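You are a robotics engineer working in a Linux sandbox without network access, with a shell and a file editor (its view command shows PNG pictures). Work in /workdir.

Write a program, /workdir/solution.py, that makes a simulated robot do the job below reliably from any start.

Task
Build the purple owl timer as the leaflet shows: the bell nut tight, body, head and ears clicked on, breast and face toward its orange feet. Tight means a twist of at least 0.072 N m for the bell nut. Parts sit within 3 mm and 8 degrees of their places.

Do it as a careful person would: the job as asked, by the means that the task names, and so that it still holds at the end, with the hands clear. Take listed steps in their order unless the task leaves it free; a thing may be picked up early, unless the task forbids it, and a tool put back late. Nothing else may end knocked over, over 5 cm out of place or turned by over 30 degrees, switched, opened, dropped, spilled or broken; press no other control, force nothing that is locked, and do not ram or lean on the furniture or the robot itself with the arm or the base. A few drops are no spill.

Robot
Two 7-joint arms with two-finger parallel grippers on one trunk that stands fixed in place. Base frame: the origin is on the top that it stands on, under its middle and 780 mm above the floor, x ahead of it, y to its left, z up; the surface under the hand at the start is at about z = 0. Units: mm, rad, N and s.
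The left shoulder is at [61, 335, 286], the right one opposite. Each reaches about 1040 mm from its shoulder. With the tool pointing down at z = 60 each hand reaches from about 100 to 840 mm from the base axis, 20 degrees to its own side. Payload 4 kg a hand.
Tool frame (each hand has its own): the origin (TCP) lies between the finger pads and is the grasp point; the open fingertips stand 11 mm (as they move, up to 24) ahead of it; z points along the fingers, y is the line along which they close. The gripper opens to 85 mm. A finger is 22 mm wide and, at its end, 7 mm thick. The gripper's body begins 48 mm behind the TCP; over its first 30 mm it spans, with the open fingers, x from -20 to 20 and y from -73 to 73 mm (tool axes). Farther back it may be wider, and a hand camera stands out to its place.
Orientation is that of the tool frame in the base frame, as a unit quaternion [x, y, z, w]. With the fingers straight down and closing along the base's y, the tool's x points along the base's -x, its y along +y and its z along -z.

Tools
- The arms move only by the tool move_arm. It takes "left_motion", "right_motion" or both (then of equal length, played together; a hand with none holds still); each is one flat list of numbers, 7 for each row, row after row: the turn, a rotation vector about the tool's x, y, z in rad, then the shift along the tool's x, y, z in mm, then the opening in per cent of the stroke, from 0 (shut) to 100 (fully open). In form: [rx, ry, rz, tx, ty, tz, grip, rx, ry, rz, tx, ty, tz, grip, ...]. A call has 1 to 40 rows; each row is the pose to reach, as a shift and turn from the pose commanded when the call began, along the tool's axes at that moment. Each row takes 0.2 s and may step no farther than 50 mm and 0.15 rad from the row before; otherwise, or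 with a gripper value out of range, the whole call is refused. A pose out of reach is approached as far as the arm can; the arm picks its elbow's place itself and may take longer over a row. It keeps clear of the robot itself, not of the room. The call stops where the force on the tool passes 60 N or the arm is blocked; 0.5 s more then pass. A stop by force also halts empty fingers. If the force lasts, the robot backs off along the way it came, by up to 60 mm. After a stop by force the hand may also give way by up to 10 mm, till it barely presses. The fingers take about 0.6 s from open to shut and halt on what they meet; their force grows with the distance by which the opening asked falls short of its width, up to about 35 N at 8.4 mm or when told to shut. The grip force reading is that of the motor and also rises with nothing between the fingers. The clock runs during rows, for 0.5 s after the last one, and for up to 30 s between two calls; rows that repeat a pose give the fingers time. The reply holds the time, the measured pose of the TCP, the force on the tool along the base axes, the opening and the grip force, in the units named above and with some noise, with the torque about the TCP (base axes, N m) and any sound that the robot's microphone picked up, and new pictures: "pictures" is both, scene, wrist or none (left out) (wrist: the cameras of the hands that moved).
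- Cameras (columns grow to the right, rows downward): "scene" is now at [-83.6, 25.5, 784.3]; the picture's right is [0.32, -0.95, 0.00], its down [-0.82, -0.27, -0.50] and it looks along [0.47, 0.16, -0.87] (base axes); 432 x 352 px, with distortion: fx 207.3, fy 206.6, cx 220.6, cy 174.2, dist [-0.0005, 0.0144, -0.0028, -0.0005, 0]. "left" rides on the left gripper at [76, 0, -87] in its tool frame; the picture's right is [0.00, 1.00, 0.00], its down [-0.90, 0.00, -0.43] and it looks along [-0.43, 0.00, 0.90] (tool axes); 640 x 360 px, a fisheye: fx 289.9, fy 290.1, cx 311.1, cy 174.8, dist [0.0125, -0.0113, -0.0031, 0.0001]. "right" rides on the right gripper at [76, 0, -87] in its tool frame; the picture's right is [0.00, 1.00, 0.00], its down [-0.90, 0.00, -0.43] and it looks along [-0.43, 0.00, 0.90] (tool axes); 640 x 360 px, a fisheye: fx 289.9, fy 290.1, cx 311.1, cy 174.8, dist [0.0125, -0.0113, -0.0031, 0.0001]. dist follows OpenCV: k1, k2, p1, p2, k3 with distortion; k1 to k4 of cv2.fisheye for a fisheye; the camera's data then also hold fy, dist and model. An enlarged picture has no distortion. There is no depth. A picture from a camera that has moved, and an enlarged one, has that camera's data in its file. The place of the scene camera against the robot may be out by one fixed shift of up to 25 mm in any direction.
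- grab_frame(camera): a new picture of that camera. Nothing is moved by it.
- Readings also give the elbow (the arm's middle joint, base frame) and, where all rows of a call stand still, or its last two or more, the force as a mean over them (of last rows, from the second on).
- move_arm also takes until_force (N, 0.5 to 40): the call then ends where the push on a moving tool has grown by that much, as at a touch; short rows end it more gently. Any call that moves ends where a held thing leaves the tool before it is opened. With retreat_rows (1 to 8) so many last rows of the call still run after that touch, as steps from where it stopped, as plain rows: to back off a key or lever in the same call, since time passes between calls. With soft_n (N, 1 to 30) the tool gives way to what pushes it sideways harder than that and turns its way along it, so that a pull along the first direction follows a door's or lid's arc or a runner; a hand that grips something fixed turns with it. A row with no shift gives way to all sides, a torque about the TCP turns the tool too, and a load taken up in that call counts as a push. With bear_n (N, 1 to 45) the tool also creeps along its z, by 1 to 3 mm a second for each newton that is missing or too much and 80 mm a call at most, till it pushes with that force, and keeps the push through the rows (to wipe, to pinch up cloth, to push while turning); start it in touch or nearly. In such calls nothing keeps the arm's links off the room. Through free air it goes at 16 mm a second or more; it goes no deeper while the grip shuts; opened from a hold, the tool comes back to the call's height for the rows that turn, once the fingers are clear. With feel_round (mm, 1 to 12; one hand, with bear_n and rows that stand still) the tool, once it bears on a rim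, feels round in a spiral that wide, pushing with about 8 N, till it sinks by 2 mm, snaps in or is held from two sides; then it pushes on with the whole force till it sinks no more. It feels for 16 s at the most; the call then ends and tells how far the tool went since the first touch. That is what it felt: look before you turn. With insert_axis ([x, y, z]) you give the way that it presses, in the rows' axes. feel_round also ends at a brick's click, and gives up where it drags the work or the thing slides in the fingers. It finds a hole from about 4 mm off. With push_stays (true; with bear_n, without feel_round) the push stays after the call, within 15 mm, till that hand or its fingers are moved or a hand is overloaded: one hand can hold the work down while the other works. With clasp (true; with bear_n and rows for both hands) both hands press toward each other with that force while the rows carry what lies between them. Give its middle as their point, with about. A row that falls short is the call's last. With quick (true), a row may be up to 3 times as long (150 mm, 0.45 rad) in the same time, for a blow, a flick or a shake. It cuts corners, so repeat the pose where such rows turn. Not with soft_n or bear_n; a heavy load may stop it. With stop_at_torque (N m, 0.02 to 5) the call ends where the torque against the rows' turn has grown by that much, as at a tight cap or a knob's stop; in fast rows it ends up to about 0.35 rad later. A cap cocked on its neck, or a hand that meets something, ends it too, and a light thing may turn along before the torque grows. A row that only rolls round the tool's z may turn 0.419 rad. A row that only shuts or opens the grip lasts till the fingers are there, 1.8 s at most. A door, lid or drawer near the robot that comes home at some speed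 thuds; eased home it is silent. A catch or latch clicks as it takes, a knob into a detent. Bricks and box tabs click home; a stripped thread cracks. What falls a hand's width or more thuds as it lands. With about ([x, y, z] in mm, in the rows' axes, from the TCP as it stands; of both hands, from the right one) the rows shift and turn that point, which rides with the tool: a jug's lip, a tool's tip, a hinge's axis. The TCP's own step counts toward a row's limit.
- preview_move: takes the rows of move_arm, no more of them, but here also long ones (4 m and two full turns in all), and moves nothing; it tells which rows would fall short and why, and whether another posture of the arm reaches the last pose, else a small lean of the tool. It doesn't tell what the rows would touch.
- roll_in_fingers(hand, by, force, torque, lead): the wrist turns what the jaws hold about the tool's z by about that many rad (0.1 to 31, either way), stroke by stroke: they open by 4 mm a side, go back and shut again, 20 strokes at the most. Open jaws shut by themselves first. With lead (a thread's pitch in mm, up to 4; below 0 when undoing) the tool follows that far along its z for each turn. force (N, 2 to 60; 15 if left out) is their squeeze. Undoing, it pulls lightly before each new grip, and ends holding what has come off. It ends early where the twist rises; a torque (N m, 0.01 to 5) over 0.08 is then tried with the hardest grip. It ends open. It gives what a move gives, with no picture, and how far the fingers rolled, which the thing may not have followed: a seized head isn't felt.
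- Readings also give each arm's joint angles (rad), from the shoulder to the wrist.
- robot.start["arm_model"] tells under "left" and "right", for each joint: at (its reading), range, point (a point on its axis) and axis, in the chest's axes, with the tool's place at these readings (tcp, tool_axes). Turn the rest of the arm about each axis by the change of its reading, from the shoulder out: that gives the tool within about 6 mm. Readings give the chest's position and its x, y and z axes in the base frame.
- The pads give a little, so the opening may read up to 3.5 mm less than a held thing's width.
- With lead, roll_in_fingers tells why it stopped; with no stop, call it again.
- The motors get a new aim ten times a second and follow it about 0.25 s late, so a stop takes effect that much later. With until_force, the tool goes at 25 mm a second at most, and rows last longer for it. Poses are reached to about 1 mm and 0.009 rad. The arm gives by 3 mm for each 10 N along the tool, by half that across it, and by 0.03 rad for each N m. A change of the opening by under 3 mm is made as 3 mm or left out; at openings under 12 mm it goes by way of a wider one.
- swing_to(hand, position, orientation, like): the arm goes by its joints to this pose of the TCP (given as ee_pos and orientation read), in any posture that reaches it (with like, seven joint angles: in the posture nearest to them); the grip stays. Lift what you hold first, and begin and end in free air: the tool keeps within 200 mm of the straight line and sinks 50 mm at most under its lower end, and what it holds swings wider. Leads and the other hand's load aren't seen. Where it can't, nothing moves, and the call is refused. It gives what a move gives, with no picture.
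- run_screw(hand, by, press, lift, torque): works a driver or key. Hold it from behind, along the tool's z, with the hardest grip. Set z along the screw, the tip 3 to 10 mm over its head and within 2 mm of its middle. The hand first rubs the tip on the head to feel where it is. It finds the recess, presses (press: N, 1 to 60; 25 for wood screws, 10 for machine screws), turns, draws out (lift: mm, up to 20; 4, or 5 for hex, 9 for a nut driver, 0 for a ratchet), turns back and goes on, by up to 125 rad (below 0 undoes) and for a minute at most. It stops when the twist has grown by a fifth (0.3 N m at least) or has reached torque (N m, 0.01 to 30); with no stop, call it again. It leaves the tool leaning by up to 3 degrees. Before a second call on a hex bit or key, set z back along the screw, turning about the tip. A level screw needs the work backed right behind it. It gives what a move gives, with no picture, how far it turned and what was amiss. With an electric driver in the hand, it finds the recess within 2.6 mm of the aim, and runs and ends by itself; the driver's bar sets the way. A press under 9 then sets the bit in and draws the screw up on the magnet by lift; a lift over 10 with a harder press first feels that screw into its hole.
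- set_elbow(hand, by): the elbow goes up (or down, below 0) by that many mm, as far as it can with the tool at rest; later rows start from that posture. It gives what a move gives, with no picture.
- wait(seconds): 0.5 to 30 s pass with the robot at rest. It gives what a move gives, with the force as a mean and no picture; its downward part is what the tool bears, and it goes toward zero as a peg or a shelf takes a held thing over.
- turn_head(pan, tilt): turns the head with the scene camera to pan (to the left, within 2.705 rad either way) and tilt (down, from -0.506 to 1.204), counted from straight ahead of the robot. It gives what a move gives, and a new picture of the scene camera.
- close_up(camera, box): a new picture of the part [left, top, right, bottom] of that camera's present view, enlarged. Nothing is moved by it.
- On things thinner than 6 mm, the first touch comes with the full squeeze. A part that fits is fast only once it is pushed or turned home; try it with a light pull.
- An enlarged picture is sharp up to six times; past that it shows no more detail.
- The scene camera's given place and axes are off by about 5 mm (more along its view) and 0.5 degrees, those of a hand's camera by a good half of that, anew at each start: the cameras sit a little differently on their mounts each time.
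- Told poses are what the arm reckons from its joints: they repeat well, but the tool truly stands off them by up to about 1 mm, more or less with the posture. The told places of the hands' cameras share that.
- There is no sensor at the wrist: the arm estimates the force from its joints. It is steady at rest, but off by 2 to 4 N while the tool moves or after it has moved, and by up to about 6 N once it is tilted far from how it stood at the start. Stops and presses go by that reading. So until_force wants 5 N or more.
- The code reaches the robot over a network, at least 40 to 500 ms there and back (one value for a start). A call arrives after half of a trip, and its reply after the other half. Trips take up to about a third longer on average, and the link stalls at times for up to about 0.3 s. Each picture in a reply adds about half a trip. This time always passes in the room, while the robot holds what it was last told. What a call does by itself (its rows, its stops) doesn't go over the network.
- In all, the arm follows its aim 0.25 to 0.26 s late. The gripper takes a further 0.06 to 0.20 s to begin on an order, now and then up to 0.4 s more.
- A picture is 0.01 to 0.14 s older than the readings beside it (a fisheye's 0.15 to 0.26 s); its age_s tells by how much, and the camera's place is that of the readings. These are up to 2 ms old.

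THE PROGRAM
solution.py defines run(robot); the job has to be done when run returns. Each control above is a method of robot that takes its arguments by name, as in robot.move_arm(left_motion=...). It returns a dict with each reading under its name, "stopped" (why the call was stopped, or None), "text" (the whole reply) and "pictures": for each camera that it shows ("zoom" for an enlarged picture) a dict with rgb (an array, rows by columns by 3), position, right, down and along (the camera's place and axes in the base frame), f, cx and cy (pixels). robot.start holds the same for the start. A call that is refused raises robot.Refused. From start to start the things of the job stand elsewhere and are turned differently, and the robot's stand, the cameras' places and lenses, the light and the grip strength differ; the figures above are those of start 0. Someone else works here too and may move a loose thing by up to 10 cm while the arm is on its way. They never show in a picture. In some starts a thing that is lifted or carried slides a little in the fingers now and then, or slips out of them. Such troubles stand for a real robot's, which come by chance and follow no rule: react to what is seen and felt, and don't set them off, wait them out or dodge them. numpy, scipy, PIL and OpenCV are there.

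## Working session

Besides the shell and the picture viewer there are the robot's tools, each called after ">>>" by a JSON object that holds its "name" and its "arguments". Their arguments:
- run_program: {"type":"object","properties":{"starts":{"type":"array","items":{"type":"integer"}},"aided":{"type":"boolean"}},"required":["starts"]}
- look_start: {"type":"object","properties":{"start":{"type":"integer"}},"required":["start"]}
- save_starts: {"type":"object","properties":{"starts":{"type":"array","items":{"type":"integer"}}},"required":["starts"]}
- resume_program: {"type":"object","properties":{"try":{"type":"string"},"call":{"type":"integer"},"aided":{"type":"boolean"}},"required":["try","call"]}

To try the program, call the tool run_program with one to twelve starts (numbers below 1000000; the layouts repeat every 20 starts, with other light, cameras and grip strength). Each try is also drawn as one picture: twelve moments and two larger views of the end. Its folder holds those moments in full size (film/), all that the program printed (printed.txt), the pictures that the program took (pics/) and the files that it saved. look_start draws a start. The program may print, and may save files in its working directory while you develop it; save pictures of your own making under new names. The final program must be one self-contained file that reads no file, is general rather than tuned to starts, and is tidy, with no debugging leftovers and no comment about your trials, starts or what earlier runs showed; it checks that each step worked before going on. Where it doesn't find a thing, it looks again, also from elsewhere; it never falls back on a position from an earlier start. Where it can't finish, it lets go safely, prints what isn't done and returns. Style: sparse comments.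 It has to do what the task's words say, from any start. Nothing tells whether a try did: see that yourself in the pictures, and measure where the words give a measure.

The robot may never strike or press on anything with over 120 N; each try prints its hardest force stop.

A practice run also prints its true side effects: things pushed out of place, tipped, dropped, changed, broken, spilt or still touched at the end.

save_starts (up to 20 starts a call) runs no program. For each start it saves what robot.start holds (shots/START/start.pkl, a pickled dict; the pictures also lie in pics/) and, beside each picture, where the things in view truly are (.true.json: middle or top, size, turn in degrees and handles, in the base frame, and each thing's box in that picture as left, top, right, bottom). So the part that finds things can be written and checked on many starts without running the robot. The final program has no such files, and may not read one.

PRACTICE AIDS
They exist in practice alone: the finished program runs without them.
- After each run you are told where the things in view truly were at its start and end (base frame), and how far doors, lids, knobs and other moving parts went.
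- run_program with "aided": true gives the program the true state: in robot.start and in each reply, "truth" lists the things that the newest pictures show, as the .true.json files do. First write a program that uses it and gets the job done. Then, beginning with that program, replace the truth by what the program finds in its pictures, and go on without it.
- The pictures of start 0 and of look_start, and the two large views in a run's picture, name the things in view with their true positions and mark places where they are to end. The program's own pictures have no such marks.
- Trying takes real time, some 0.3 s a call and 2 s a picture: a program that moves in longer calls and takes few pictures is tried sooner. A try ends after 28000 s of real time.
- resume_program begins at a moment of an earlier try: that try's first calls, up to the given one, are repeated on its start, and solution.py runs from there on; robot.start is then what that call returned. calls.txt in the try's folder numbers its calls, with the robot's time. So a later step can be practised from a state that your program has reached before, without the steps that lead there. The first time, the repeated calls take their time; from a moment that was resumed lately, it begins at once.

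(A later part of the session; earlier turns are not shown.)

View /tmp/m.png

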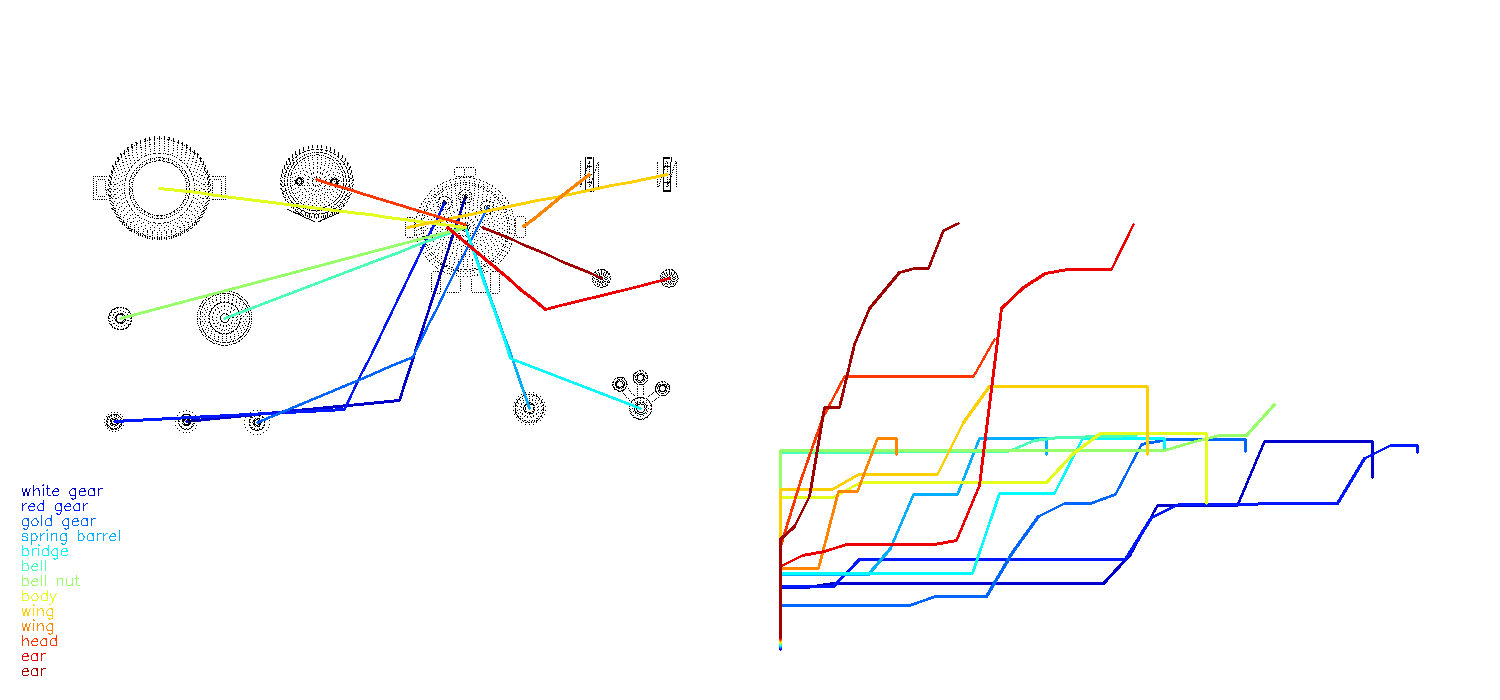

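```bash
cd /workdir && wc -l src/*.py && cat src/a_core.py src/b_view.py src/c_hand.py
```

```text
  292 src/a_core.py
  175 src/b_view.py
  197 src/c_hand.py
  166 src/d_parts.py
  160 src/e_bench.py
  189 src/f_find.py
  244 src/g_job.py
 1423 total
"""Builds the purple owl timer. Units are mm and rad; poses are 4 x 4 matrices."""
import collections
import contextlib
import functools
import itertools
import operator
from typing import NamedTuple

import cv2
import numpy as np
from scipy import ndimage
from scipy.spatial.transform import Rotation

X, Y, Z = np.eye(3)
norm, score_of = np.linalg.norm, operator.itemgetter(0)
cv2.setNumThreads(1)


class Trouble(Exception):
    pass


def pose(p=(0, 0, 0), turn=(0, 0, 0)):
    T = np.eye(4)
    T[:3, :3] = Rotation.from_rotvec(np.array(turn, float)).as_matrix()
    T[:3, 3] = p
    return T


def inv(T):
    out = np.eye(4)
    out[:3, :3] = T[:3, :3].T
    out[:3, 3] = -T[:3, :3].T @ T[:3, 3]
    return out


def apply(T, points):
    return np.asarray(points, float) @ T[:3, :3].T + T[:3, 3]


def turn_of(T):
    return Rotation.from_matrix(T[:3, :3]).as_rotvec()


def rigid(T):
    return pose(T[:3, 3], turn_of(T))


def yaw_of(T):
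    return np.arctan2(-T[0, 1], T[1, 1])


def lean_of(T):
    return np.arccos(np.clip(T[2, 2], -1, 1))


def wrap(a):
    return (a + np.pi) % (2 * np.pi) - np.pi


def unit(v):
    return v / (norm(v, axis=-1, keepdims=True) + 1e-12)


# ---------------------------------------------------------------- shapes

RAY_STEPS = np.r_[0.5, 1:12, 12:170:2.5]


def enclosed(profile, r, z):
    inside = np.zeros(len(r), bool)
    for (r0, z0), (r1, z1) in itertools.pairwise([*profile.tolist(), profile[0]]):
        if z0 != z1:
            inside ^= ((z0 > z) != (z1 > z)) & (r < r0 + (z - z0) * (r1 - r0) / (z1 - z0))
    return inside


class Shape:
    """A part's edges and solids in its own frame: z up from its foot, x toward the owl's back."""

    def __init__(self):
        self.points, self.tangents, self.lathes, self.prisms = [], [], [], []
        self.pale = None

    def ring(self, centre, r, axis=Z):
        a = np.linspace(0, 2 * np.pi, int(np.clip(5 * r, 20, 90)), endpoint=False)[:, None]
        u = unit(np.cross(axis, X if axis[2] else Z))
        v = np.cross(axis, u)
        self.points.append(centre + r * (np.cos(a) * u + np.sin(a) * v))
        self.tangents.append(np.cos(a) * v - np.sin(a) * u)
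        return self

    def line(self, *corners):
        for a, b in itertools.pairwise(np.array(corners, float)):
            n = int(max(2, norm(b - a) / 1.5))
            self.points.append(a + (np.arange(n)[:, None] + 1) / (n + 1) * (b - a))
            self.tangents.append(np.tile(unit(b - a), (n, 1)))
        return self

    def lathe(self, profile, rings=(), outlines=(), at=(0, 0, 0)):
        profile, at = np.array(profile, float), np.array(at, float)
        self.lathes.append((profile, outlines, at))
        for i in rings:
            self.ring(at + profile[i, 1] * Z, profile[i, 0])
        return self

    def prism(self, corners, y0, y1):
        """A convex solid: anticlockwise (x, z) corners, drawn out along y."""
        c = np.array(corners, float)
        d = unit(np.roll(c, -1, 0) - c)
        normals = np.vstack([np.c_[d[:, 1], 0 * d[:, 0], -d[:, 0]], Y, -Y])
        offsets = np.r_[d[:, 1] * c[:, 0] - d[:, 0] * c[:, 1], max(y0, y1), -min(y0, y1)]
        self.prisms.append((normals, offsets))
        return self

    def box(self, x0, x1, y0, y1, z0, z1):
        return self.prism([(x0, z0), (x1, z0), (x1, z1), (x0, z1)], y0, y1)

    def cloud(self):
        """Points spread over the surface."""
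        points = list(self.points)
        for profile, _, at in self.lathes:
            for a, b in itertools.pairwise(profile):
                for r, z in np.linspace(a, b, 2 + int(norm(b - a) / 4)):
                    turns = np.linspace(0, 2 * np.pi, 8 + int(1.5 * r), endpoint=False)
                    points.append(at + np.c_[r * np.cos(turns), r * np.sin(turns), z + 0 * turns])
        return np.concatenate(points)

    def share_inside(self, points):
        return sum(enclosed(profile, norm((points - at)[:, :2], axis=1), points[:, 2] - at[2]).mean()
                   for profile, _, at in self.lathes)

    def hides(self, points, eye):
        ray = unit(eye - points)
        hidden = np.zeros(len(points), bool)
        for profile, _, at in self.lathes:
            (_, low), (wide, high) = profile.min(0), profile.max(0)
            way, size = at + (low + high) / 2 * Z - points, np.hypot(wide, (high - low) / 2)
            ahead = (way * ray).sum(1)
            index = np.nonzero(~hidden & ((way * way).sum(1) - ahead ** 2 < size ** 2))[0]
            if len(index) == 0:
                continue
            steps = RAY_STEPS[(RAY_STEPS < ahead[index].max() + size) & (RAY_STEPS > ahead[index].min() - size)]
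            x, y, z = (points[index] - at).T[..., None] + ray[index].T[..., None] * steps
            r = np.sqrt(x * x + y * y)
            near = (r < wide) & (z > low) & (z < high)
            hidden[index[np.nonzero(near)[0][enclosed(profile, r[near], z[near])]]] = True
        for normals, offsets in self.prisms:
            rate = ray @ normals.T + 1e-12
            t = (offsets - 0.1 - points @ normals.T) / rate
            hidden |= np.where(rate < 0, t, 0.3).max(1) < np.where(rate > 0, t, 1e3).min(1)
        return hidden

    def edges(self, eye):
        points, tangents = list(self.points), list(self.tangents)
        for profile, outlines, at in self.lathes:
            for first, last in outlines:
                for p, t in outline(profile[first:last + 1], eye - at):
                    points.append(at + p)
                    tangents.append(t)
        points, tangents = np.concatenate(points), np.concatenate(tangents)
        seen = ~self.hides(points, eye)
        return points[seen], tangents[seen]


def outline(profile, eye):
    """The two silhouette lines of a smooth surface of revolution."""
    r, z = profile.T
    middles = (z[1:] + z[:-1]) / 2
    heights = np.linspace(z[0], z[-1], 400)
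    radii = np.interp(heights, z, r)
    slopes = np.interp(heights, middles, np.diff(r) / np.diff(z))
    cos = (radii + slopes * (eye[2] - heights)) / (np.hypot(eye[0], eye[1]) + 1e-9)
    ok = abs(cos) < 1
    if ok.sum() < 3:
        return
    for side in (1, -1):
        a = np.arctan2(eye[1], eye[0]) + side * np.arccos(cos[ok])
        points = np.c_[radii[ok] * np.cos(a), radii[ok] * np.sin(a), heights[ok]]
        steps = np.cross(np.diff(points, axis=0), unit(eye - points[1:]))
        pick = 1 + np.nonzero(np.diff(np.floor(np.cumsum(norm(steps, axis=1)) / 1.2 + 0.5)))[0]
        normals = np.c_[np.cos(a), np.sin(a), -slopes[ok]][pick]
        yield points[pick], unit(np.cross(normals, eye - points[pick]))


PINS = {"red": (18.7, 15.8), "white": (23.5, 0.0), "gold": (15.0, -16.9)}
PLATE, POST_TOP, PIN_TOP = 22.0, 60.0, 42.0


def base_shape():
    s = Shape().lathe([(0, 0), (38, 0), (38, 16), (34, 16), (34, 20.5), (32.5, PLATE), (3, PLATE),
                       (3, 58.5), (2, POST_TOP), (0, POST_TOP)], [2, 3, 4, 5, 8], [(1, 2), (6, 7)])
    for x, y in PINS.values():
        s.ring(np.array([x, y, PLATE + 0.1]), 5.2)
        s.lathe([(0, PLATE), (1.8, PLATE), (1.8, 40), (0.8, PIN_TOP), (0, PIN_TOP)], [], [(1, 2)], (x, y, 0))
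    for side in (1, -1):
        s.line((-39, 4.2 * side, 4), (-50, 4.2 * side, 4), (-50, 18 * side, 4))
    return s


def sleeve_shape(radius, height, bore, mouth, teeth=0):
    foot = [(teeth, 0), (teeth, 3.2), (radius, 3.2)] if teeth else [(radius, 0)]
    n = len(foot)
    profile = [(bore, 0), *foot, (radius, height - 0.6), (radius - 0.6, height), (mouth, height),
               (bore, height - mouth + bore)]
    return Shape().lathe(profile, [0, n, n + 1, n + 3, n + 4], [(n, n + 1)])


def bridge_shape():
    s = sleeve_shape(8.5, 12, 3.4, 4.65)
    for x, y in PINS.values():
        s.lathe([(2.5, 0), (5.5, 0), (5.5, 2.6), (5.1, 3), (3.6, 3), (2.5, 1.9)], [1, 2, 4, 5], [], (x, y, 0))
        along = unit(np.array([x, y, 0]))
        for side in (2.5, -2.5):
            edge = side * np.cross(Z, along) + 2.5 * Z
            s.line(edge + 9 * along, edge + (x, y, 0) - 5.5 * along)
    return s


def bell_shape():
    return Shape().lathe([(3.35, 8.4), (19, 5), (19, 0), (21, 0), (21, 6), (17.3, 8.6), (12, 10), (3.35, 10)],
                         [0, 2, 3, 4, 6, 7], [(3, 4)])


def body_shape():
    s = Shape().lathe([(34.5, 0), (38.1, 0), (39.6, 10), (39.3, 20), (37.2, 31), (32.6, 42), (27, 51), (27, 60),
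                       (23.4, 60), (21.1, 56.2), (21.1, 50)], [1, 7, 8, 9], [(1, 6), (6, 7)])
    for k in (1, -1):
        s.box(-8.9, 8.9, 39 * k, 50.8 * k, 13.2, 24.5)
        for z in (13.2, 24.5):
            s.line((-8.9, 39 * k, z), (-8.9, 50.8 * k, z), (8.9, 50.8 * k, z), (8.9, 39 * k, z))
        s.line(*[(x, y * k, 24.5) for x, y in ((-6.3, 41.1), (-6.3, 48.1), (6.3, 48.1), (6.3, 41.1), (-6.3, 41.1))])
        for x in (-8.9, 8.9):
            s.line((x, 50.8 * k, 13.2), (x, 50.8 * k, 24.5))
    s.pale = np.array([(-r * np.cos(a), r * np.sin(a), z) for r, z in ((40, 14), (39.7, 20), (38.8, 25), (37.8, 30))
                       for a in np.linspace(-0.35, 0.35, 8)])
    return s


def head_shape():
    s = Shape().lathe([(0, 0), (20.5, 0), (20.5, 6), (25, 6), (27.5, 12), (28.1, 19), (28, 26), (26.6, 32),
                       (22.5, 38), (0, 38)], [1, 3, 8], [(1, 2), (3, 8)])
    for k in (1, -1):
        s.lathe([(0, 38), (3, 38), (3, 42), (2, 44), (0, 44)], [1, 3], [(1, 2)], (0, 13.5 * k, 0))
        for r in (11.1, 6.1):
            s.ring(np.array([-26.2, 11.95 * k, 21.8]), r, np.array([-0.913, 0.408 * k, 0]))
    s.pale = np.array([(-r * np.cos(a), k * r * np.sin(a), z) for r, z in ((28.5, 16), (28.5, 23), (28, 27), (27.5, 30))
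                       for a in np.linspace(0.25, 0.6, 4) for k in (1, -1)])
    return s


def wing_shape():
    corners = [(-6, 10), (6, 10), (13, 20), (12, 32), (0, 46.4), (-12, 32), (-13, 20)]
    s = Shape().prism(corners, -3, 3).box(-6, 6, -3, 3, 0, 10)
    for y in (-3, 3):
        s.line(*[(x, y, z) for x, z in [(6, 0), *corners[1:], corners[0], (-6, 0), (6, 0)]])
    for x, z in [*corners[2:], (6, 0), (-6, 0)]:
        for dy in (-0.5, 0, 0.5):
            s.line((x, dy - 2.5, z), (x, dy + 2.5, z))
    return s


def ear_shape():
    return Shape().lathe([(0, 0), (6.9, 0), (6.9, 7.5), (6.1, 11), (4.1, 15), (1, 20), (0, 20)],
                         [1, 2, 5], [(1, 2), (2, 5)])


def fingertip(width):
    """How far the fingertips stand ahead of the TCP at this opening."""
    return np.sqrt(57.15 ** 2 - (width / 2 - 5.7) ** 2) - 32.8


def finger_boxes(width):
    """The x, y and z ranges that the finger on the tool's +y side fills."""
    y, z = width / 2, fingertip(width)
    return [(-11, 11, y, y + 6.7, z - 37.5, z), (-11, 11, y + 6.7, y + 15, z - 30, z - 12),
            (-14, 14, y + 6.7, y + 22, z - 42, z - 30), (-20, 20, y + 0.5, y + 33, z - 80, z - 39)]


def finger_shape(width):
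    s, tip = Shape(), fingertip(width)
    for k in (1, -1):
        for x0, x1, y0, y1, z0, z1 in finger_boxes(width):
            s.box(x0, x1, k * y0, k * y1, z0, z1)
        y = width / 2 + 0.05
        for out in (1.53, 6.6):
            s.line((10.85, k * (y + out), tip - 4), (10.85, k * (y + out), tip - 34))
        s.line((6, k * y, tip), (-6, k * y, tip)).line((-10.85, k * y, tip - 4), (-10.85, k * y, tip - 21))
        for x, back in ((10.85, 37.25), (9.58, 1.27)) * 3:
            s.line((x, k * (y + 1.5), tip - back), (x, k * (y + 6.5), tip - back))
    return s


# ---------------------------------------------------------------- fitting shapes to pictures

def camera_of(picture):
    T = pose(picture["position"])
    T[:3, :3] = Rotation.from_matrix(np.c_[picture["right"], picture["down"], picture["along"]]).as_matrix()
    return T


def likeness(hue, colour):
    """1 where a hue (log red / green, log green / blue) is this colour, falling to 0."""
    return np.exp(-0.5 * (((hue - np.array(colour)) / (0.25, 0.4)) ** 2).sum(-1))


class View:
    """An undistorted picture of the ball round point, with its camera's pose and what may block the sight."""

    def __init__(self, picture, camera, tool, width, point, radius):
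        self.rgb, self.f, self.point, self.radius = picture["rgb"], picture["f"], point, radius
        self.centre = np.array([picture["cx"], picture["cy"]])
        self.camera, self.tool, self.width = camera, tool, width
        self.blockers = [(finger_shape(width), tool)]
        logs = np.log(cv2.GaussianBlur(self.rgb.astype(np.float32), (0, 0), 0.9) + 15)
        self.tones = np.dstack([0.6 * logs.mean(2), logs[..., 0] - logs[..., 1], logs[..., 1] - logs[..., 2]])

    def project(self, points):
        q = (points - self.camera[:3, 3]) @ self.camera[:3, :3]
        return self.centre + self.f * q[..., :2] / np.maximum(q[..., 2:], 1)

    def inside(self, uv):
        (rows, columns, _), u, v = self.rgb.shape, uv[..., 0], uv[..., 1]
        return (u > 3) & (u < columns - 4) & (v > 3) & (v < rows - 4)

    def on_level(self, uv, z):
        """The points at height z that these pixels show."""
        rays = np.c_[(uv - self.centre) / self.f, np.ones(len(uv))] @ self.camera[:3, :3].T
        return self.camera[:3, 3] + rays * (z - self.camera[2, 3]) / rays[:, 2:]

    def hues(self, points):
        u, v = np.rint(self.project(points[~self.blocked(points)])).astype(int).T
        return self.tones[v, u, 1:]

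    def ground(self, T, radius):
        """The usual hue on a circle round T."""
        hues = self.hues(apply(T, Shape().ring(0 * Z, radius).points[0]))
        return np.median(hues, 0) if len(hues) else np.full(2, np.inf)

    def patches(self, colour, radius):
        """The pixels in the middle of patches of about this colour and size, the clearest first."""
        inner = cv2.GaussianBlur(self.tones[::4, ::4], (0, 0), 0.4 * radius / 4)
        around = [ndimage.shift(inner, (0.45 * radius * np.cos(a), 0.45 * radius * np.sin(a), 0), order=0, mode="nearest")
                  for a in np.arange(8) * np.pi / 4]
        contrast = np.sort(norm((inner - around) * (0.5, 1, 1), axis=3), axis=0)[1]
        clear = likeness(inner[..., 1:], colour) * contrast / (contrast + 0.2)
        v, u = np.nonzero((clear == ndimage.maximum_filter(clear, int(radius / 4) * 2 + 1)) & (clear > 0.1))
        return 4 * np.c_[u, v][np.argsort(-clear[v, u])]

    def scale(self, T):
        return self.f / norm(T[:3, 3] - self.camera[:3, 3])

    def blocked(self, points):
        hidden = ~self.inside(self.project(points))
        for shape, T in self.blockers:
            hidden |= shape.hides(apply(inv(T), points), apply(inv(T), self.camera[:3, 3]))
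        return hidden

    def edges(self, shape, T):
        points, tangents = shape.edges(apply(inv(T), self.camera[:3, 3]))
        seen = ~self.blocked(apply(T, points))
        return points[seen], tangents[seen]
< truncated lines 373-376 >
... -2)
        world = points @ turn + poses[..., None, :3, 3]
        uv = self.project(world)
        return uv, unit(self.project(world + 0.05 * tangents @ turn) - uv)[..., ::-1] * (1, -1)

    @functools.lru_cache(maxsize=6)
    def gradients(self, blur):
        smooth = cv2.GaussianBlur(self.tones, (0, 0), blur)
        gx, gy = (cv2.Sobel(smooth, -1, *d, scale=(blur + 0.5) / 8) for d in ((1, 0), (0, 1)))
        return [cv2.transform(product, np.ones((1, 3))).ravel() for product in (gx * gx, 2 * gx * gy, gy * gy)]

    def support(self, uv, normals, blur):
        """0 to 1 for each sample: how clearly the picture has an edge there that runs the same way."""
        ok = self.inside(uv)
        pixels = (np.rint(uv) @ (1, self.rgb.shape[1]) * ok).astype(int)
        xx, xy, yy = (a[pixels] for a in self.gradients(1.25 ** np.clip(round(np.log(blur) / np.log(1.25)), -1, 8)))
        across = abs(xx * normals[..., 0] ** 2 + xy * normals[..., 0] * normals[..., 1] + yy * normals[..., 1] ** 2)
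        across, along = np.sqrt(across), np.sqrt(abs(xx + yy - across))
        return ok * np.maximum(across - 1.5 * along, 0) / (across + 0.02)

    def offsets(self, uv, normals, reach):
        """Distance along each normal to the best edge within reach, and its weight."""
        steps = np.arange(-reach - 1.5, reach + 1.51, 0.5)
        q = (uv[:, None] + steps[:, None] * normals[:, None]).astype(np.float32)
        line = cv2.remap(self.tones, q[..., 0], q[..., 1], cv2.INTER_LINEAR, borderMode=cv2.BORDER_REPLICATE)
        slope, steps = norm(line[:, 4:] - line[:, :-4], axis=2), steps[2:-2]
        k = np.clip(np.argmax(slope * np.exp(-0.5 * (steps / reach) ** 2), 1), 1, len(steps) - 2)
        a, b, c = (slope[np.arange(len(k)), k + i] for i in (-1, 0, 1))
        shift = np.clip(0.5 * (a - c) / np.minimum(a - 2 * b + c, -1e-6), -1, 1)
        return steps[k] + 0.5 * shift, np.minimum(b / 0.12, 1) * ((b >= a) & (b >= c))


def nudged(frame, twists, T):
    """T moved by twists (shift, turn) that are given in frame."""
    twists = np.asarray(twists, float)
    moves = np.zeros(twists.shape[:-1] + (4, 4))
    moves[..., :3, :3] = Rotation.from_rotvec(twists[..., 3:]).as_matrix()
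    moves[..., :3, 3], moves[..., 3, 3] = twists[..., :3], 1
    return frame @ moves @ inv(frame) @ T


def refine(sights, T, frame, spread, start, reaches):
    """Draws the edge samples of each view onto its edges; spread tells how freely each twist may go."""
    twist, free = np.array(start, float), np.nonzero(spread)[0]
    prior = np.diag(1 / np.asarray(spread, float)[free] ** 2)
    for reach in reaches:
        trials, rows = nudged(frame, twist + np.vstack([np.zeros(6), 1e-4 * np.eye(6)[free]]), T), []
        for view, samples in sights:
            uv, normals = view.draw(trials, *samples)
            rows.append((((uv[1:] - uv[0]) * normals[0]).sum(2).T / 1e-4, *view.offsets(uv[0], normals[0], reach)))
        jacobian, offsets, weights = map(np.concatenate, zip(*rows))
        step = np.zeros(len(free))
        for _ in range(5):
            w = weights / (1 + ((offsets - jacobian @ step) / (0.35 * reach)) ** 2)
            step = np.linalg.solve(jacobian.T * w @ jacobian + prior, jacobian.T * w @ offsets - prior @ twist[free])
        twist[free] += step
    return rigid(nudged(frame, twist, T))


def match(view, shape, T):
    samples = view.edges(shape, T)
    return view.support(*view.draw(T, *samples), 1).mean() if len(samples[0]) >= 15 else 0.0


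def faces_front(view, shape, T):
    """Above 0 where the pale patches of a purple part lie as T has them, below 0 where they lie opposite."""
    votes, eye = 0, apply(inv(T), view.camera[:3, 3])
    for k in (1, -1):
        points = shape.pale * (k, k, 1)
        facing = ((unit(points * (1, 1, 0)) + 0.15 * Z) * unit(eye - points)).sum(1) > 0.35
        hues = view.hues(apply(T, points[facing]))
        votes += k * np.sign(0.2 - hues[:, 0] + hues[:, 1]).sum()
    return votes / len(shape.pale)


def fit(views, shape, guesses, span, spread, frame=None, step=0.5, tries=3):
    """Searches +-span around each guess in the first view, then refines in all. Returns the pose and its match.

    span and spread are twists in frame, or along the base's axes if there is none."""
    view, starts = views[0], []
    blur = 0.45 * step * view.scale(guesses[0])
    for T in guesses:
        pivot, samples = pose(T[:3, 3]) if frame is None else frame, view.edges(shape, T)
        if len(samples[0]) < 15:
            continue
        size = max(norm(apply(inv(pivot) @ T, samples[0]), axis=1).mean(), 5)
        steps = np.r_[[step] * 3, [step / size] * 3]
        grid = np.array(list(itertools.product(*[d * np.arange(-(s // d), s // d + 1) for s, d in zip(span, steps)])))
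        few = [a[::1 + len(a) // 160] for a in samples]
        scores = np.concatenate([view.support(*view.draw(nudged(pivot, some, T), *few), blur).mean(1)
                                 for some in np.array_split(grid, 1 + len(grid) // 1500)])
        for _ in range(1 + (tries - 1) // len(guesses)):
            starts.append((scores.max(), T, pivot, grid[np.argmax(scores)]))
            scores[(abs(grid - starts[-1][3]) < 2.5 * steps).all(1)] = 0
    best, reach = (guesses[0], 0.0), float(np.clip(round(2.5 * blur), 3, 8))
    for score, T, pivot, start in sorted(starts, key=score_of, reverse=True)[:tries]:
        sights = [(v, v.edges(shape, nudged(pivot, start, T))) for v in views]
        if score > 0 and all(len(samples[0]) >= 15 for _, samples in sights):
            found = refine(sights, T, pivot, spread, start, (reach, reach, 3, 2, 2))
            best = max(best, (found, np.mean([match(v, shape, found) for v in views])), key=lambda b: b[1])
    return best


# ---------------------------------------------------------------- the hands

PARKS = {"left": (260, 670, 330), "right": (330, -430, 400)}
WRIST, NEAREST, FARTHEST = 310.0, 243.0, 735.0
PALM = [(-25, 25, 0, 45, -78, -48), (-45, 45, 0, 45, -200, -78), (45, 100, 0, 40, -125, -66),
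        (-60, 60, 0, 60, -370, -200)]


def tool_at(spot):
    """The tool's pose for a spot: x, y, z, yaw, and tilt about the line along which the fingers close."""
    (c, cos), (s, sin) = np.cos(spot[3:]), np.sin(spot[3:])
    return np.array([[-c * cos, -s, -c * sin, spot[0]], [-s * cos, c, -s * sin, spot[1]],
                     [sin, 0, -cos, spot[2]], [0, 0, 0, 1]])


def spot_of(tool, near):
    """The spot for a tool pose, with its yaw within half a turn of near."""
    return np.r_[tool[:3, 3], near + wrap(yaw_of(tool) - near), np.arctan2(tool[2, 0], -tool[2, 2])]


def above(spot, height):
    return spot + (0, 0, height, 0, 0)


def path(last, stops, pace, turn):
    spots = []
    for stop in stops:
        steps = max(norm(stop[:3] - last[:3]) / pace, norm(stop[3:] - last[3:]) / turn, 1)
        spots += list(np.linspace(last, stop, int(np.ceil(steps)) + 1)[1:])
        last = stop
    return spots


@functools.cache
def hand_cloud(width):
    """Points on the hand's outside, in the tool's frame."""
    points = []
    for box in finger_boxes(width) + PALM:
        ranges = np.reshape(box, (3, 2))
        grid = np.array(list(itertools.product(*[np.linspace(a, b, 2 + int((b - a) / 16)) for a, b in ranges])))
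        points.append(grid[((grid == ranges[:, 0]) | (grid == ranges[:, 1])).any(1)])
    points = np.concatenate(points)
    return np.vstack([points, points * (1, -1, 1)])


def clearance(tool, width, points):
    """The least distance, up to 8 mm, from the hand to these points."""
    boxes = np.reshape(finger_boxes(width) + PALM, (-1, 3, 2))
    q = apply(inv(tool), points)
    q = q[q[:, 2] < 33, None]
    q[..., 1] = abs(q[..., 1])
    gaps = np.maximum(np.maximum(boxes[..., 0] - q, q - boxes[..., 1]), 0)
    return np.sqrt((gaps ** 2).sum(2).min(initial=64))


class Hand:
    def __init__(self, robot, side):
        self.robot, self.side, self.reply = robot, side, robot.start
        model = robot.start["arm_model"][side]
        self.shoulder = np.array(robot.start["chest position"]) + (*model["point"][0][:2], 0)
        self.swivel_sense, self.roll_sense = np.sign(np.array(model["axis"])[[0, 6], 2])
        self.opening = min(self.width, 85)
        self.lens = robot.start["pictures"][side]
        self.told = self.mount = inv(self.tool) @ camera_of(self.lens)
        self.calibrated, self.clicks = False, 0
        self.resync()

    def reading(self, name):
        return np.array(self.reply[f"{self.side}_{name}"], float)

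    @property
    def tool(self):
        return pose(self.reading("ee_pos"), Rotation.from_quat(self.reading("orientation")).as_rotvec())

    @property
    def width(self):
        return float(self.reading("width"))

    def easy_yaw(self, point):
        """The yaw that puts the last joint in the middle of its range."""
        return np.arctan2(*(point[:2] - self.shoulder[:2])[::-1]) - np.pi

    def resync(self):
        self.aim = self.tool
        self.spot = spot_of(self.aim, self.easy_yaw(self.aim[:3, 3]) + self.roll_sense * self.reading("joint angles")[6])

    def eased(self, spot):
        """The same pose, with the yaw that this hand would take it at."""
        easy = self.easy_yaw(spot)
        return np.r_[spot[:3], easy + wrap(spot[3] - easy), spot[4]]

    def strain(self, spot):
        """How near the arm comes to its limits at this spot: 0 at ease, 1 or more out of reach."""
        wrist = apply(tool_at(spot), -WRIST * Z)
        span = norm(wrist - self.shoulder)
        roll = abs(spot[3] - self.easy_yaw(wrist))
        return max(0, (NEAREST + 34 - span) / 30, (span - FARTHEST + 34) / 30, (roll - 1.9) / 0.8,
                   (200 - norm(wrist[:2])) / 90)

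    def weigh(self, options):
        """The costs of these options with this arm's strain added, and their spots as it would take them."""
        spots = np.array([self.eased(option.spot) for option in options])
        strains = np.array([max(self.strain(spot), self.strain(above(spot, 60))) for spot in spots])
        return np.where(strains < 1, 4 * strains, np.inf) + [option.cost for option in options], spots

    def motion(self, spots):
        rows, turn = [], np.zeros(3)
        for spot in spots:
            step = inv(self.aim) @ tool_at(spot)
            short = turn_of(step)
            turn = min(short, short - 2 * np.pi * unit(short), key=lambda w: norm(w - turn))
            rows += [*turn, *step[:3, 3], self.opening / 0.85]
        return {f"{self.side}_motion": [float(v) for v in rows]}

    def reaches(self, *stops):
        try:
            return "short" not in self.robot.preview_move(**self.motion(path(self.spot, stops, 150, 0.6)[:40]))["text"]
        except self.robot.Refused:
            return False

    def move(self, *stops, opening=None, pace=45, rest=1, **options):
        """Goes straight from stop to stop. Returns whether it got to the last one."""
        if opening is not None:
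            self.opening = min(opening, 85)
        spots = path(self.spot, stops or [self.spot], pace, 0.13)
        spots += spots[-1:] * rest
        while spots:
            count = 40 if np.ptp([self.spot, *spots], axis=0)[3:].sum() < 2.9 else 22
            some, spots = spots[:count], spots[count:]
            self.reply = self.robot.move_arm(**self.motion(some), pictures="none", **options)
            heard = str(self.reply.get("heard"))
            self.clicks += ("snap" in heard or "click" in heard) - ("pop" in heard)
            if self.reply["stopped"]:
                trail = np.linspace([self.spot, *some[:-1]], some, 20).reshape(-1, 5)
                some = [trail[np.argmin(norm(trail[:, :3] - self.reading("ee_pos"), axis=1))]]
            self.spot, self.aim = some[-1], tool_at(some[-1])
            error = inv(self.aim) @ self.tool
            if norm(error[:3, 3]) > 1.5 or norm(turn_of(error)) > 0.015:
                self.resync()
            if self.opening == 0 and "left the tool" in str(self.reply["stopped"]):
                raise Trouble("it slipped out of the fingers")
            if self.reply["stopped"] or norm(error[:3, 3]) > 4:
                return False
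        return True

    def go(self, *stops, **options):
        """A move through free air."""
        if not self.move(*stops, **options):
            if self.reply["stopped"] or norm(self.spot[:2] - stops[-1][:2]) > 15 or not self.move(stops[-1], **options):
                raise Trouble(f"the {self.side} arm fell short")

    def lower(self, spot, force=8, pace=2.5):
        """Goes down to spot till something firm is in the way. Returns the height that is left."""
        for _ in range(4):
            height = self.spot[2]
            if self.move(spot, pace=pace, until_force=force) or self.spot[2] > height - 1 or self.spot[2] < spot[2] + 3:
                break
        return self.reading("ee_pos")[2] - spot[2]

    def shut(self):
        self.move(opening=0, rest=2)
        return self.width

    def park(self):
        """Goes up and aside, and takes the posture with the elbow on top."""
        place = np.array(PARKS[self.side], float)
        self.move(above(self.spot, max(0, 280 - self.spot[2])), rest=0)
        self.move(np.r_[place, self.spot[3], 0], rest=0)
        yaw = self.easy_yaw(place)
        quaternion = Rotation.from_matrix(tool_at(np.r_[place, yaw, 0])[:3, :3]).as_quat()
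        with contextlib.suppress(self.robot.Refused):
            self.reply = self.robot.swing_to(hand=self.side, position=place.tolist(), orientation=quaternion.tolist(),
                                             like=[self.swivel_sense * (yaw + np.pi), 0.2, 0, 1.6, 0, 1.35, 0])
        self.resync()

    def calibrate(self):
        """Finds how the camera really sits on the hand, from where it shows the fingers."""
        self.move(opening=60, rest=3)
        view, fingers = self.look(apply(self.tool, 5 * Z), 44), finger_shape(self.width)
        view.blockers, fingers.prisms = [], []
        seen, score = fit([view], fingers, [view.tool], (9, 9, 13, 0, 0, 0), (4, 4, 6, 0.005, 0.005, 0.005),
                          frame=view.camera, step=0.8, tries=6)
        if score > 0.66:
            self.mount, self.calibrated = inv(seen) @ view.camera, True

    def look(self, point, radius):
        """An enlarged view of the ball around point."""
        q = apply(inv(self.tool @ self.mount), point)
        half = np.clip(self.lens["f"] * radius / norm(q), 54, 175)
        middle = (self.lens["cx"], self.lens["cy"]) + self.lens["f"] * np.arctan2(norm(q[:2]), q[2]) * unit(q[:2])
        middle = np.clip(middle, half, np.array(self.lens["rgb"].shape[1::-1]) - half)
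        box = [int(v) for v in (*(middle - half), *(middle + half))]
        picture = self.robot.close_up(camera=self.side, box=box)["pictures"]["zoom"]
        tool = camera_of(picture) @ inv(self.told)
        return View(picture, tool @ self.mount, tool, self.width, point, radius)
```

```bash
cd /workdir && cat src/d_parts.py
```

```text
# ---------------------------------------------------------------- the parts

def across(*degrees):
    return np.radians([half + d for half in (0, 180) for d in degrees])


ANY_YAW = across(*range(0, 180, 6))
HALF_TURN = pose(turn=np.pi * Z)
STEEPEST = np.radians(61)
DOUBTFUL, CLEAR = 0.3, 0.42


class Grip(NamedTuple):
    """The pads meet the part's axis at height, aside of their middle and back from their tips, at an angle to it."""
    width: float
    height: float
    angle: float
    aside: float
    back: float
    yaws: np.ndarray

    def suits(self, T):
        return abs(abs(self.angle) - lean_of(T)) < STEEPEST

    def spots(self, T):
        axis = T[:3, 2]
        lying = np.hypot(*axis[:2]) > 0.2
        for yaw in np.arctan2(axis[1], axis[0]) + across(0) if lying else yaw_of(T) + self.yaws:
            lean = np.arctan2(axis @ (np.cos(yaw), np.sin(yaw), 0), axis[2])
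            spot = np.r_[apply(T, self.height * Z), yaw, wrap(self.angle + lean)]
            spot[:3] = apply(tool_at(spot), (-self.aside, 0, self.back - fingertip(self.width)))
            yield spot


class Part:
    """top and side: width and height of the grip when it stands and when it lies; yaws: its grips, if it has a front.

    drops: heights over the seat to let go at; slack: how far over its seat it may come to rest before it is fastened."""

    def __init__(self, name, shape, colour, parent=None, seat=(0, 0, 0), top=(0, 0), side=None, yaws=None,
                 drops=(0,), slack=0, push=0, leans=(0, 100, 180), underside=None):
        self.name, self.shape, self.colour, self.parent, self.seat = name, shape, colour, parent, pose(seat)
        self.top, self.side, self.yaws, self.drops, self.slack, self.push = top, side, yaws, drops, slack, push
        self.radius, self.height = norm(shape.cloud[:, :2], axis=1).max(), shape.cloud[:, 2].max()
        self.middle, self.size = self.height / 2 * Z, np.hypot(self.radius, self.height / 2)
        self.round, self.flat, self.threaded = yaws is None, name == "wing", name == "bell nut"
        self.leans, self.underside, self.flip = leans, underside or colour, pose(2 * self.middle, np.pi * X)
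        self.pose, self.fitted = None, parent is None

    @property
    def place(self):
        return self.parent.pose @ self.seat

    @property
    def cloud(self):
        return apply(self.pose, self.shape.cloud)

    def shows(self, T):
        return self.underside if lean_of(T) > 2.3 else self.colour

    def resting(self, yaw, lean, level):
        """Its pose, with its middle over the origin, when it leans so on that level."""
        T = pose(turn=yaw * Z) @ pose(turn=lean * X) @ pose(-self.middle)
        return pose((level - apply(T, self.shape.cloud)[:, 2].min()) * Z) @ T

    def grips(self, target):
        """The ways to hold it on its way to target, each with a cost."""
        grips, final = [], np.allclose(target, self.place)
        if lean_of(self.pose) < 0.3 and lean_of(target) < 0.3:
            (width, height), yaws = self.top, ANY_YAW if self.round else self.yaws
            grips += [(12 * abs(tilt) + (tilt < 0), Grip(width, height + 4 + 9 * np.sin(abs(tilt)), tilt, 0, 4, yaws))
                      for tilt in ([0] if self.threaded and final else np.radians(range(-24, 25, 6)))]
        if not (grips and final):
            yaws, backs = (across(90), (0, 1.5)) if self.flat else (across(*range(0, 180, 30)), (2.5, 4.5, 7))
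            grips += [(6 / (back + 1) + abs(aside) / 7 + 4 * bool(grips), Grip(*self.side, angle, aside, back, yaws))
                      for angle in np.radians(range(-180, 180, 10)) for aside in (-7, 0, 7) for back in backs]
        return [(cost, grip) for cost, grip in grips if grip.suits(self.pose) and grip.suits(target)]


def leaflet():
    """The base, then the other parts in the order in which they go on."""
    grey, brass, purple = (0.02, 0.03), (0.25, 0.85), (0.32, -0.45)
    base = Part("base", base_shape(), grey, yaws=across(0), leans=(0,))
    body = Part("body", body_shape(), purple, base, (0, 0, 16), (54, 52), (54, 55.5), ANY_YAW,
                slack=4.5, push=32, leans=(0, 90, 110, 180))
    head = Part("head", head_shape(), purple, body, (0, 0, 54), (56, 12), (56, 21), across(0),
                slack=3, push=32, leans=(0, 95, 170))
    gears = [Part(f"{name} gear", sleeve_shape(6, 13, 2.2, 3.15, teeth), colour, base, (*PINS[name], PLATE),
                  (12, 4.5), (2 * teeth - 1, 2), drops=(5, 10, 13), slack=16, leans=(0, 98, 109, 180))
             for name, teeth, colour in (("white", 8.5, grey), ("red", 7.5, (0.78, 0.15)), ("gold", 9.5, brass))]
    return [
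        base, *gears,
        Part("spring barrel", sleeve_shape(11, 13, 3.4, 4.3, 12.5), (-0.05, -0.1), base, (0, 0, PLATE), (22, 6), (24, 3),
             drops=(9, 12), slack=16, underside=brass),
        Part("bridge", bridge_shape(), brass, base, (0, 0, 35), (17, 4.5), (17, 8), across(-10, -5, 0, 5, 10),
             slack=4.5),
        Part("bell", bell_shape(), grey, base, (0, 0, 39.6), (42, 1.3), (42, 3), slack=7),
        Part("bell nut", sleeve_shape(8.8, 11, 3.2, 4.1), brass, base, (0, 0, 49.6), (17.6, 2), (17.6, 5.5),
             slack=8, leans=(0, 90)),
        body,
        *[Part("wing", wing_shape(), (0.25, -0.2), body, (0, y, 16), (6, 34), (26, 22), across(0),
               slack=6, leans=(0, 90))
          for y in (44.6, -44.6)],
        head,
        *[Part("ear", ear_shape(), (0.57, 0.77), head, (0, y, 38), (13.8, 1.5), (13.8, 4),
               slack=6, push=25, leans=(0, 90, 115))
          for y in (13.5, -13.5)]]


def judge(view, part, T):
    """How well the part's edges and colour at T agree with the view, 0 to 1."""
    hues = view.hues(apply(T, part.shape.cloud * (0.75, 0.75, 1)))
    if len(hues) < 0.4 * len(part.shape.cloud):
        return 0.0
    return match(view, part.shape, T) * np.sqrt(np.percentile(likeness(hues, part.shows(T)), 70))


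def detect(view, part, level, lean=0, most=None):
    """(score, pose) for the likeliest patches of the view, as the part leaning by so many degrees on this level."""
    turns = np.radians(range(0, 360, 15))
    rests = [part.resting(yaw, np.radians(lean), level) for yaw in (turns[:1] if part.round and lean % 180 == 0 else turns)]
    step, span = 0.7 + part.size / 25, 4 + 0.4 * part.size
    spread = (9, 9, 3, 0.2, 0.2, 0.3) if lean else (9, 9, 0, 0, 0, 0.3 * (not part.round))
    girth = (0.4 if part.flat and not lean else 0.8) * part.size
    seeds = view.patches(part.shows(rests[0]), girth * view.scale(pose(view.point)))
    middles = view.on_level(seeds, apply(rests[0], part.middle)[2])
    near = (abs(middles - view.point)[:, :2].max(1) < 0.85 * view.radius) & ~view.blocked(middles)
    blockers, found = view.blockers, []
    for middle in middles[near][:most or (4 if lean else 16 if part.round else 6)]:
        guesses = [pose(middle * (1, 1, 0)) @ T for T in rests]
        view.blockers = blockers[:1]
        T, _ = fit([view], part.shape, guesses, (span, span, 0, 0, 0, 0), spread, step=step, tries=min(len(rests) + 2, 5))
        if lean and not (part.round or part.flat):
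            T, _ = fit([view], part.shape, [T @ pose(turn=a * Z) for a in turns], (4, 4, 0, 0, 0, 0), spread, step=step)
        view.blockers = blockers
        found.append((judge(view, part, T), T))
    return found


def confirm(views, part, T):
    """(score, pose) for a guess from the first view, once the second has told how far off it is."""
    ray, tip = unit(apply(T, part.middle) - views[0].camera[:3, 3]), 0.1 * (part.parent is not None)
    spread = (9, 9, 9, tip, tip, 0.2 * (lean_of(T) > 0.3 or not part.round))
    T, score = fit(views[::-1], part.shape, [pose(d * ray) @ T for d in np.arange(-50, 50, 2)], (2, 2, 0, 0, 0, 0),
                   spread, step=1)
    if part.shape.pale is not None and score > DOUBTFUL:
        T = max((T @ pose(turn=a * Z) for a in np.radians(range(0, 360, 4))),
                key=lambda turned: sum(match(view, part.shape, turned) for view in views))
        T, _ = fit(views, part.shape, [T], np.zeros(6), spread)
    if part.threaded and T[:3, 2] @ part.pose[:3, 2] < 0:  # its two ends look alike
        T = T @ part.flip
    return np.mean([judge(view, part, T) for view in views]), T


def recognise(views, part):
    """The best (score, pose) for part in two close views. A clear match with it standing comes first."""
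    level, found = part.cloud[:, 2].min(), [confirm(views, part, part.pose)]
    for lean in part.leans:
        for pair in (views, views[::-1]):
            found += [confirm(pair, part, T) for _, T in detect(pair[0], part, level, lean, most=3)]
            standing = [(score, T) for score, T in found if score > CLEAR and lean_of(T) < 0.3]
            if standing:
                return max(standing, key=score_of)
    return max(found, key=score_of)
```

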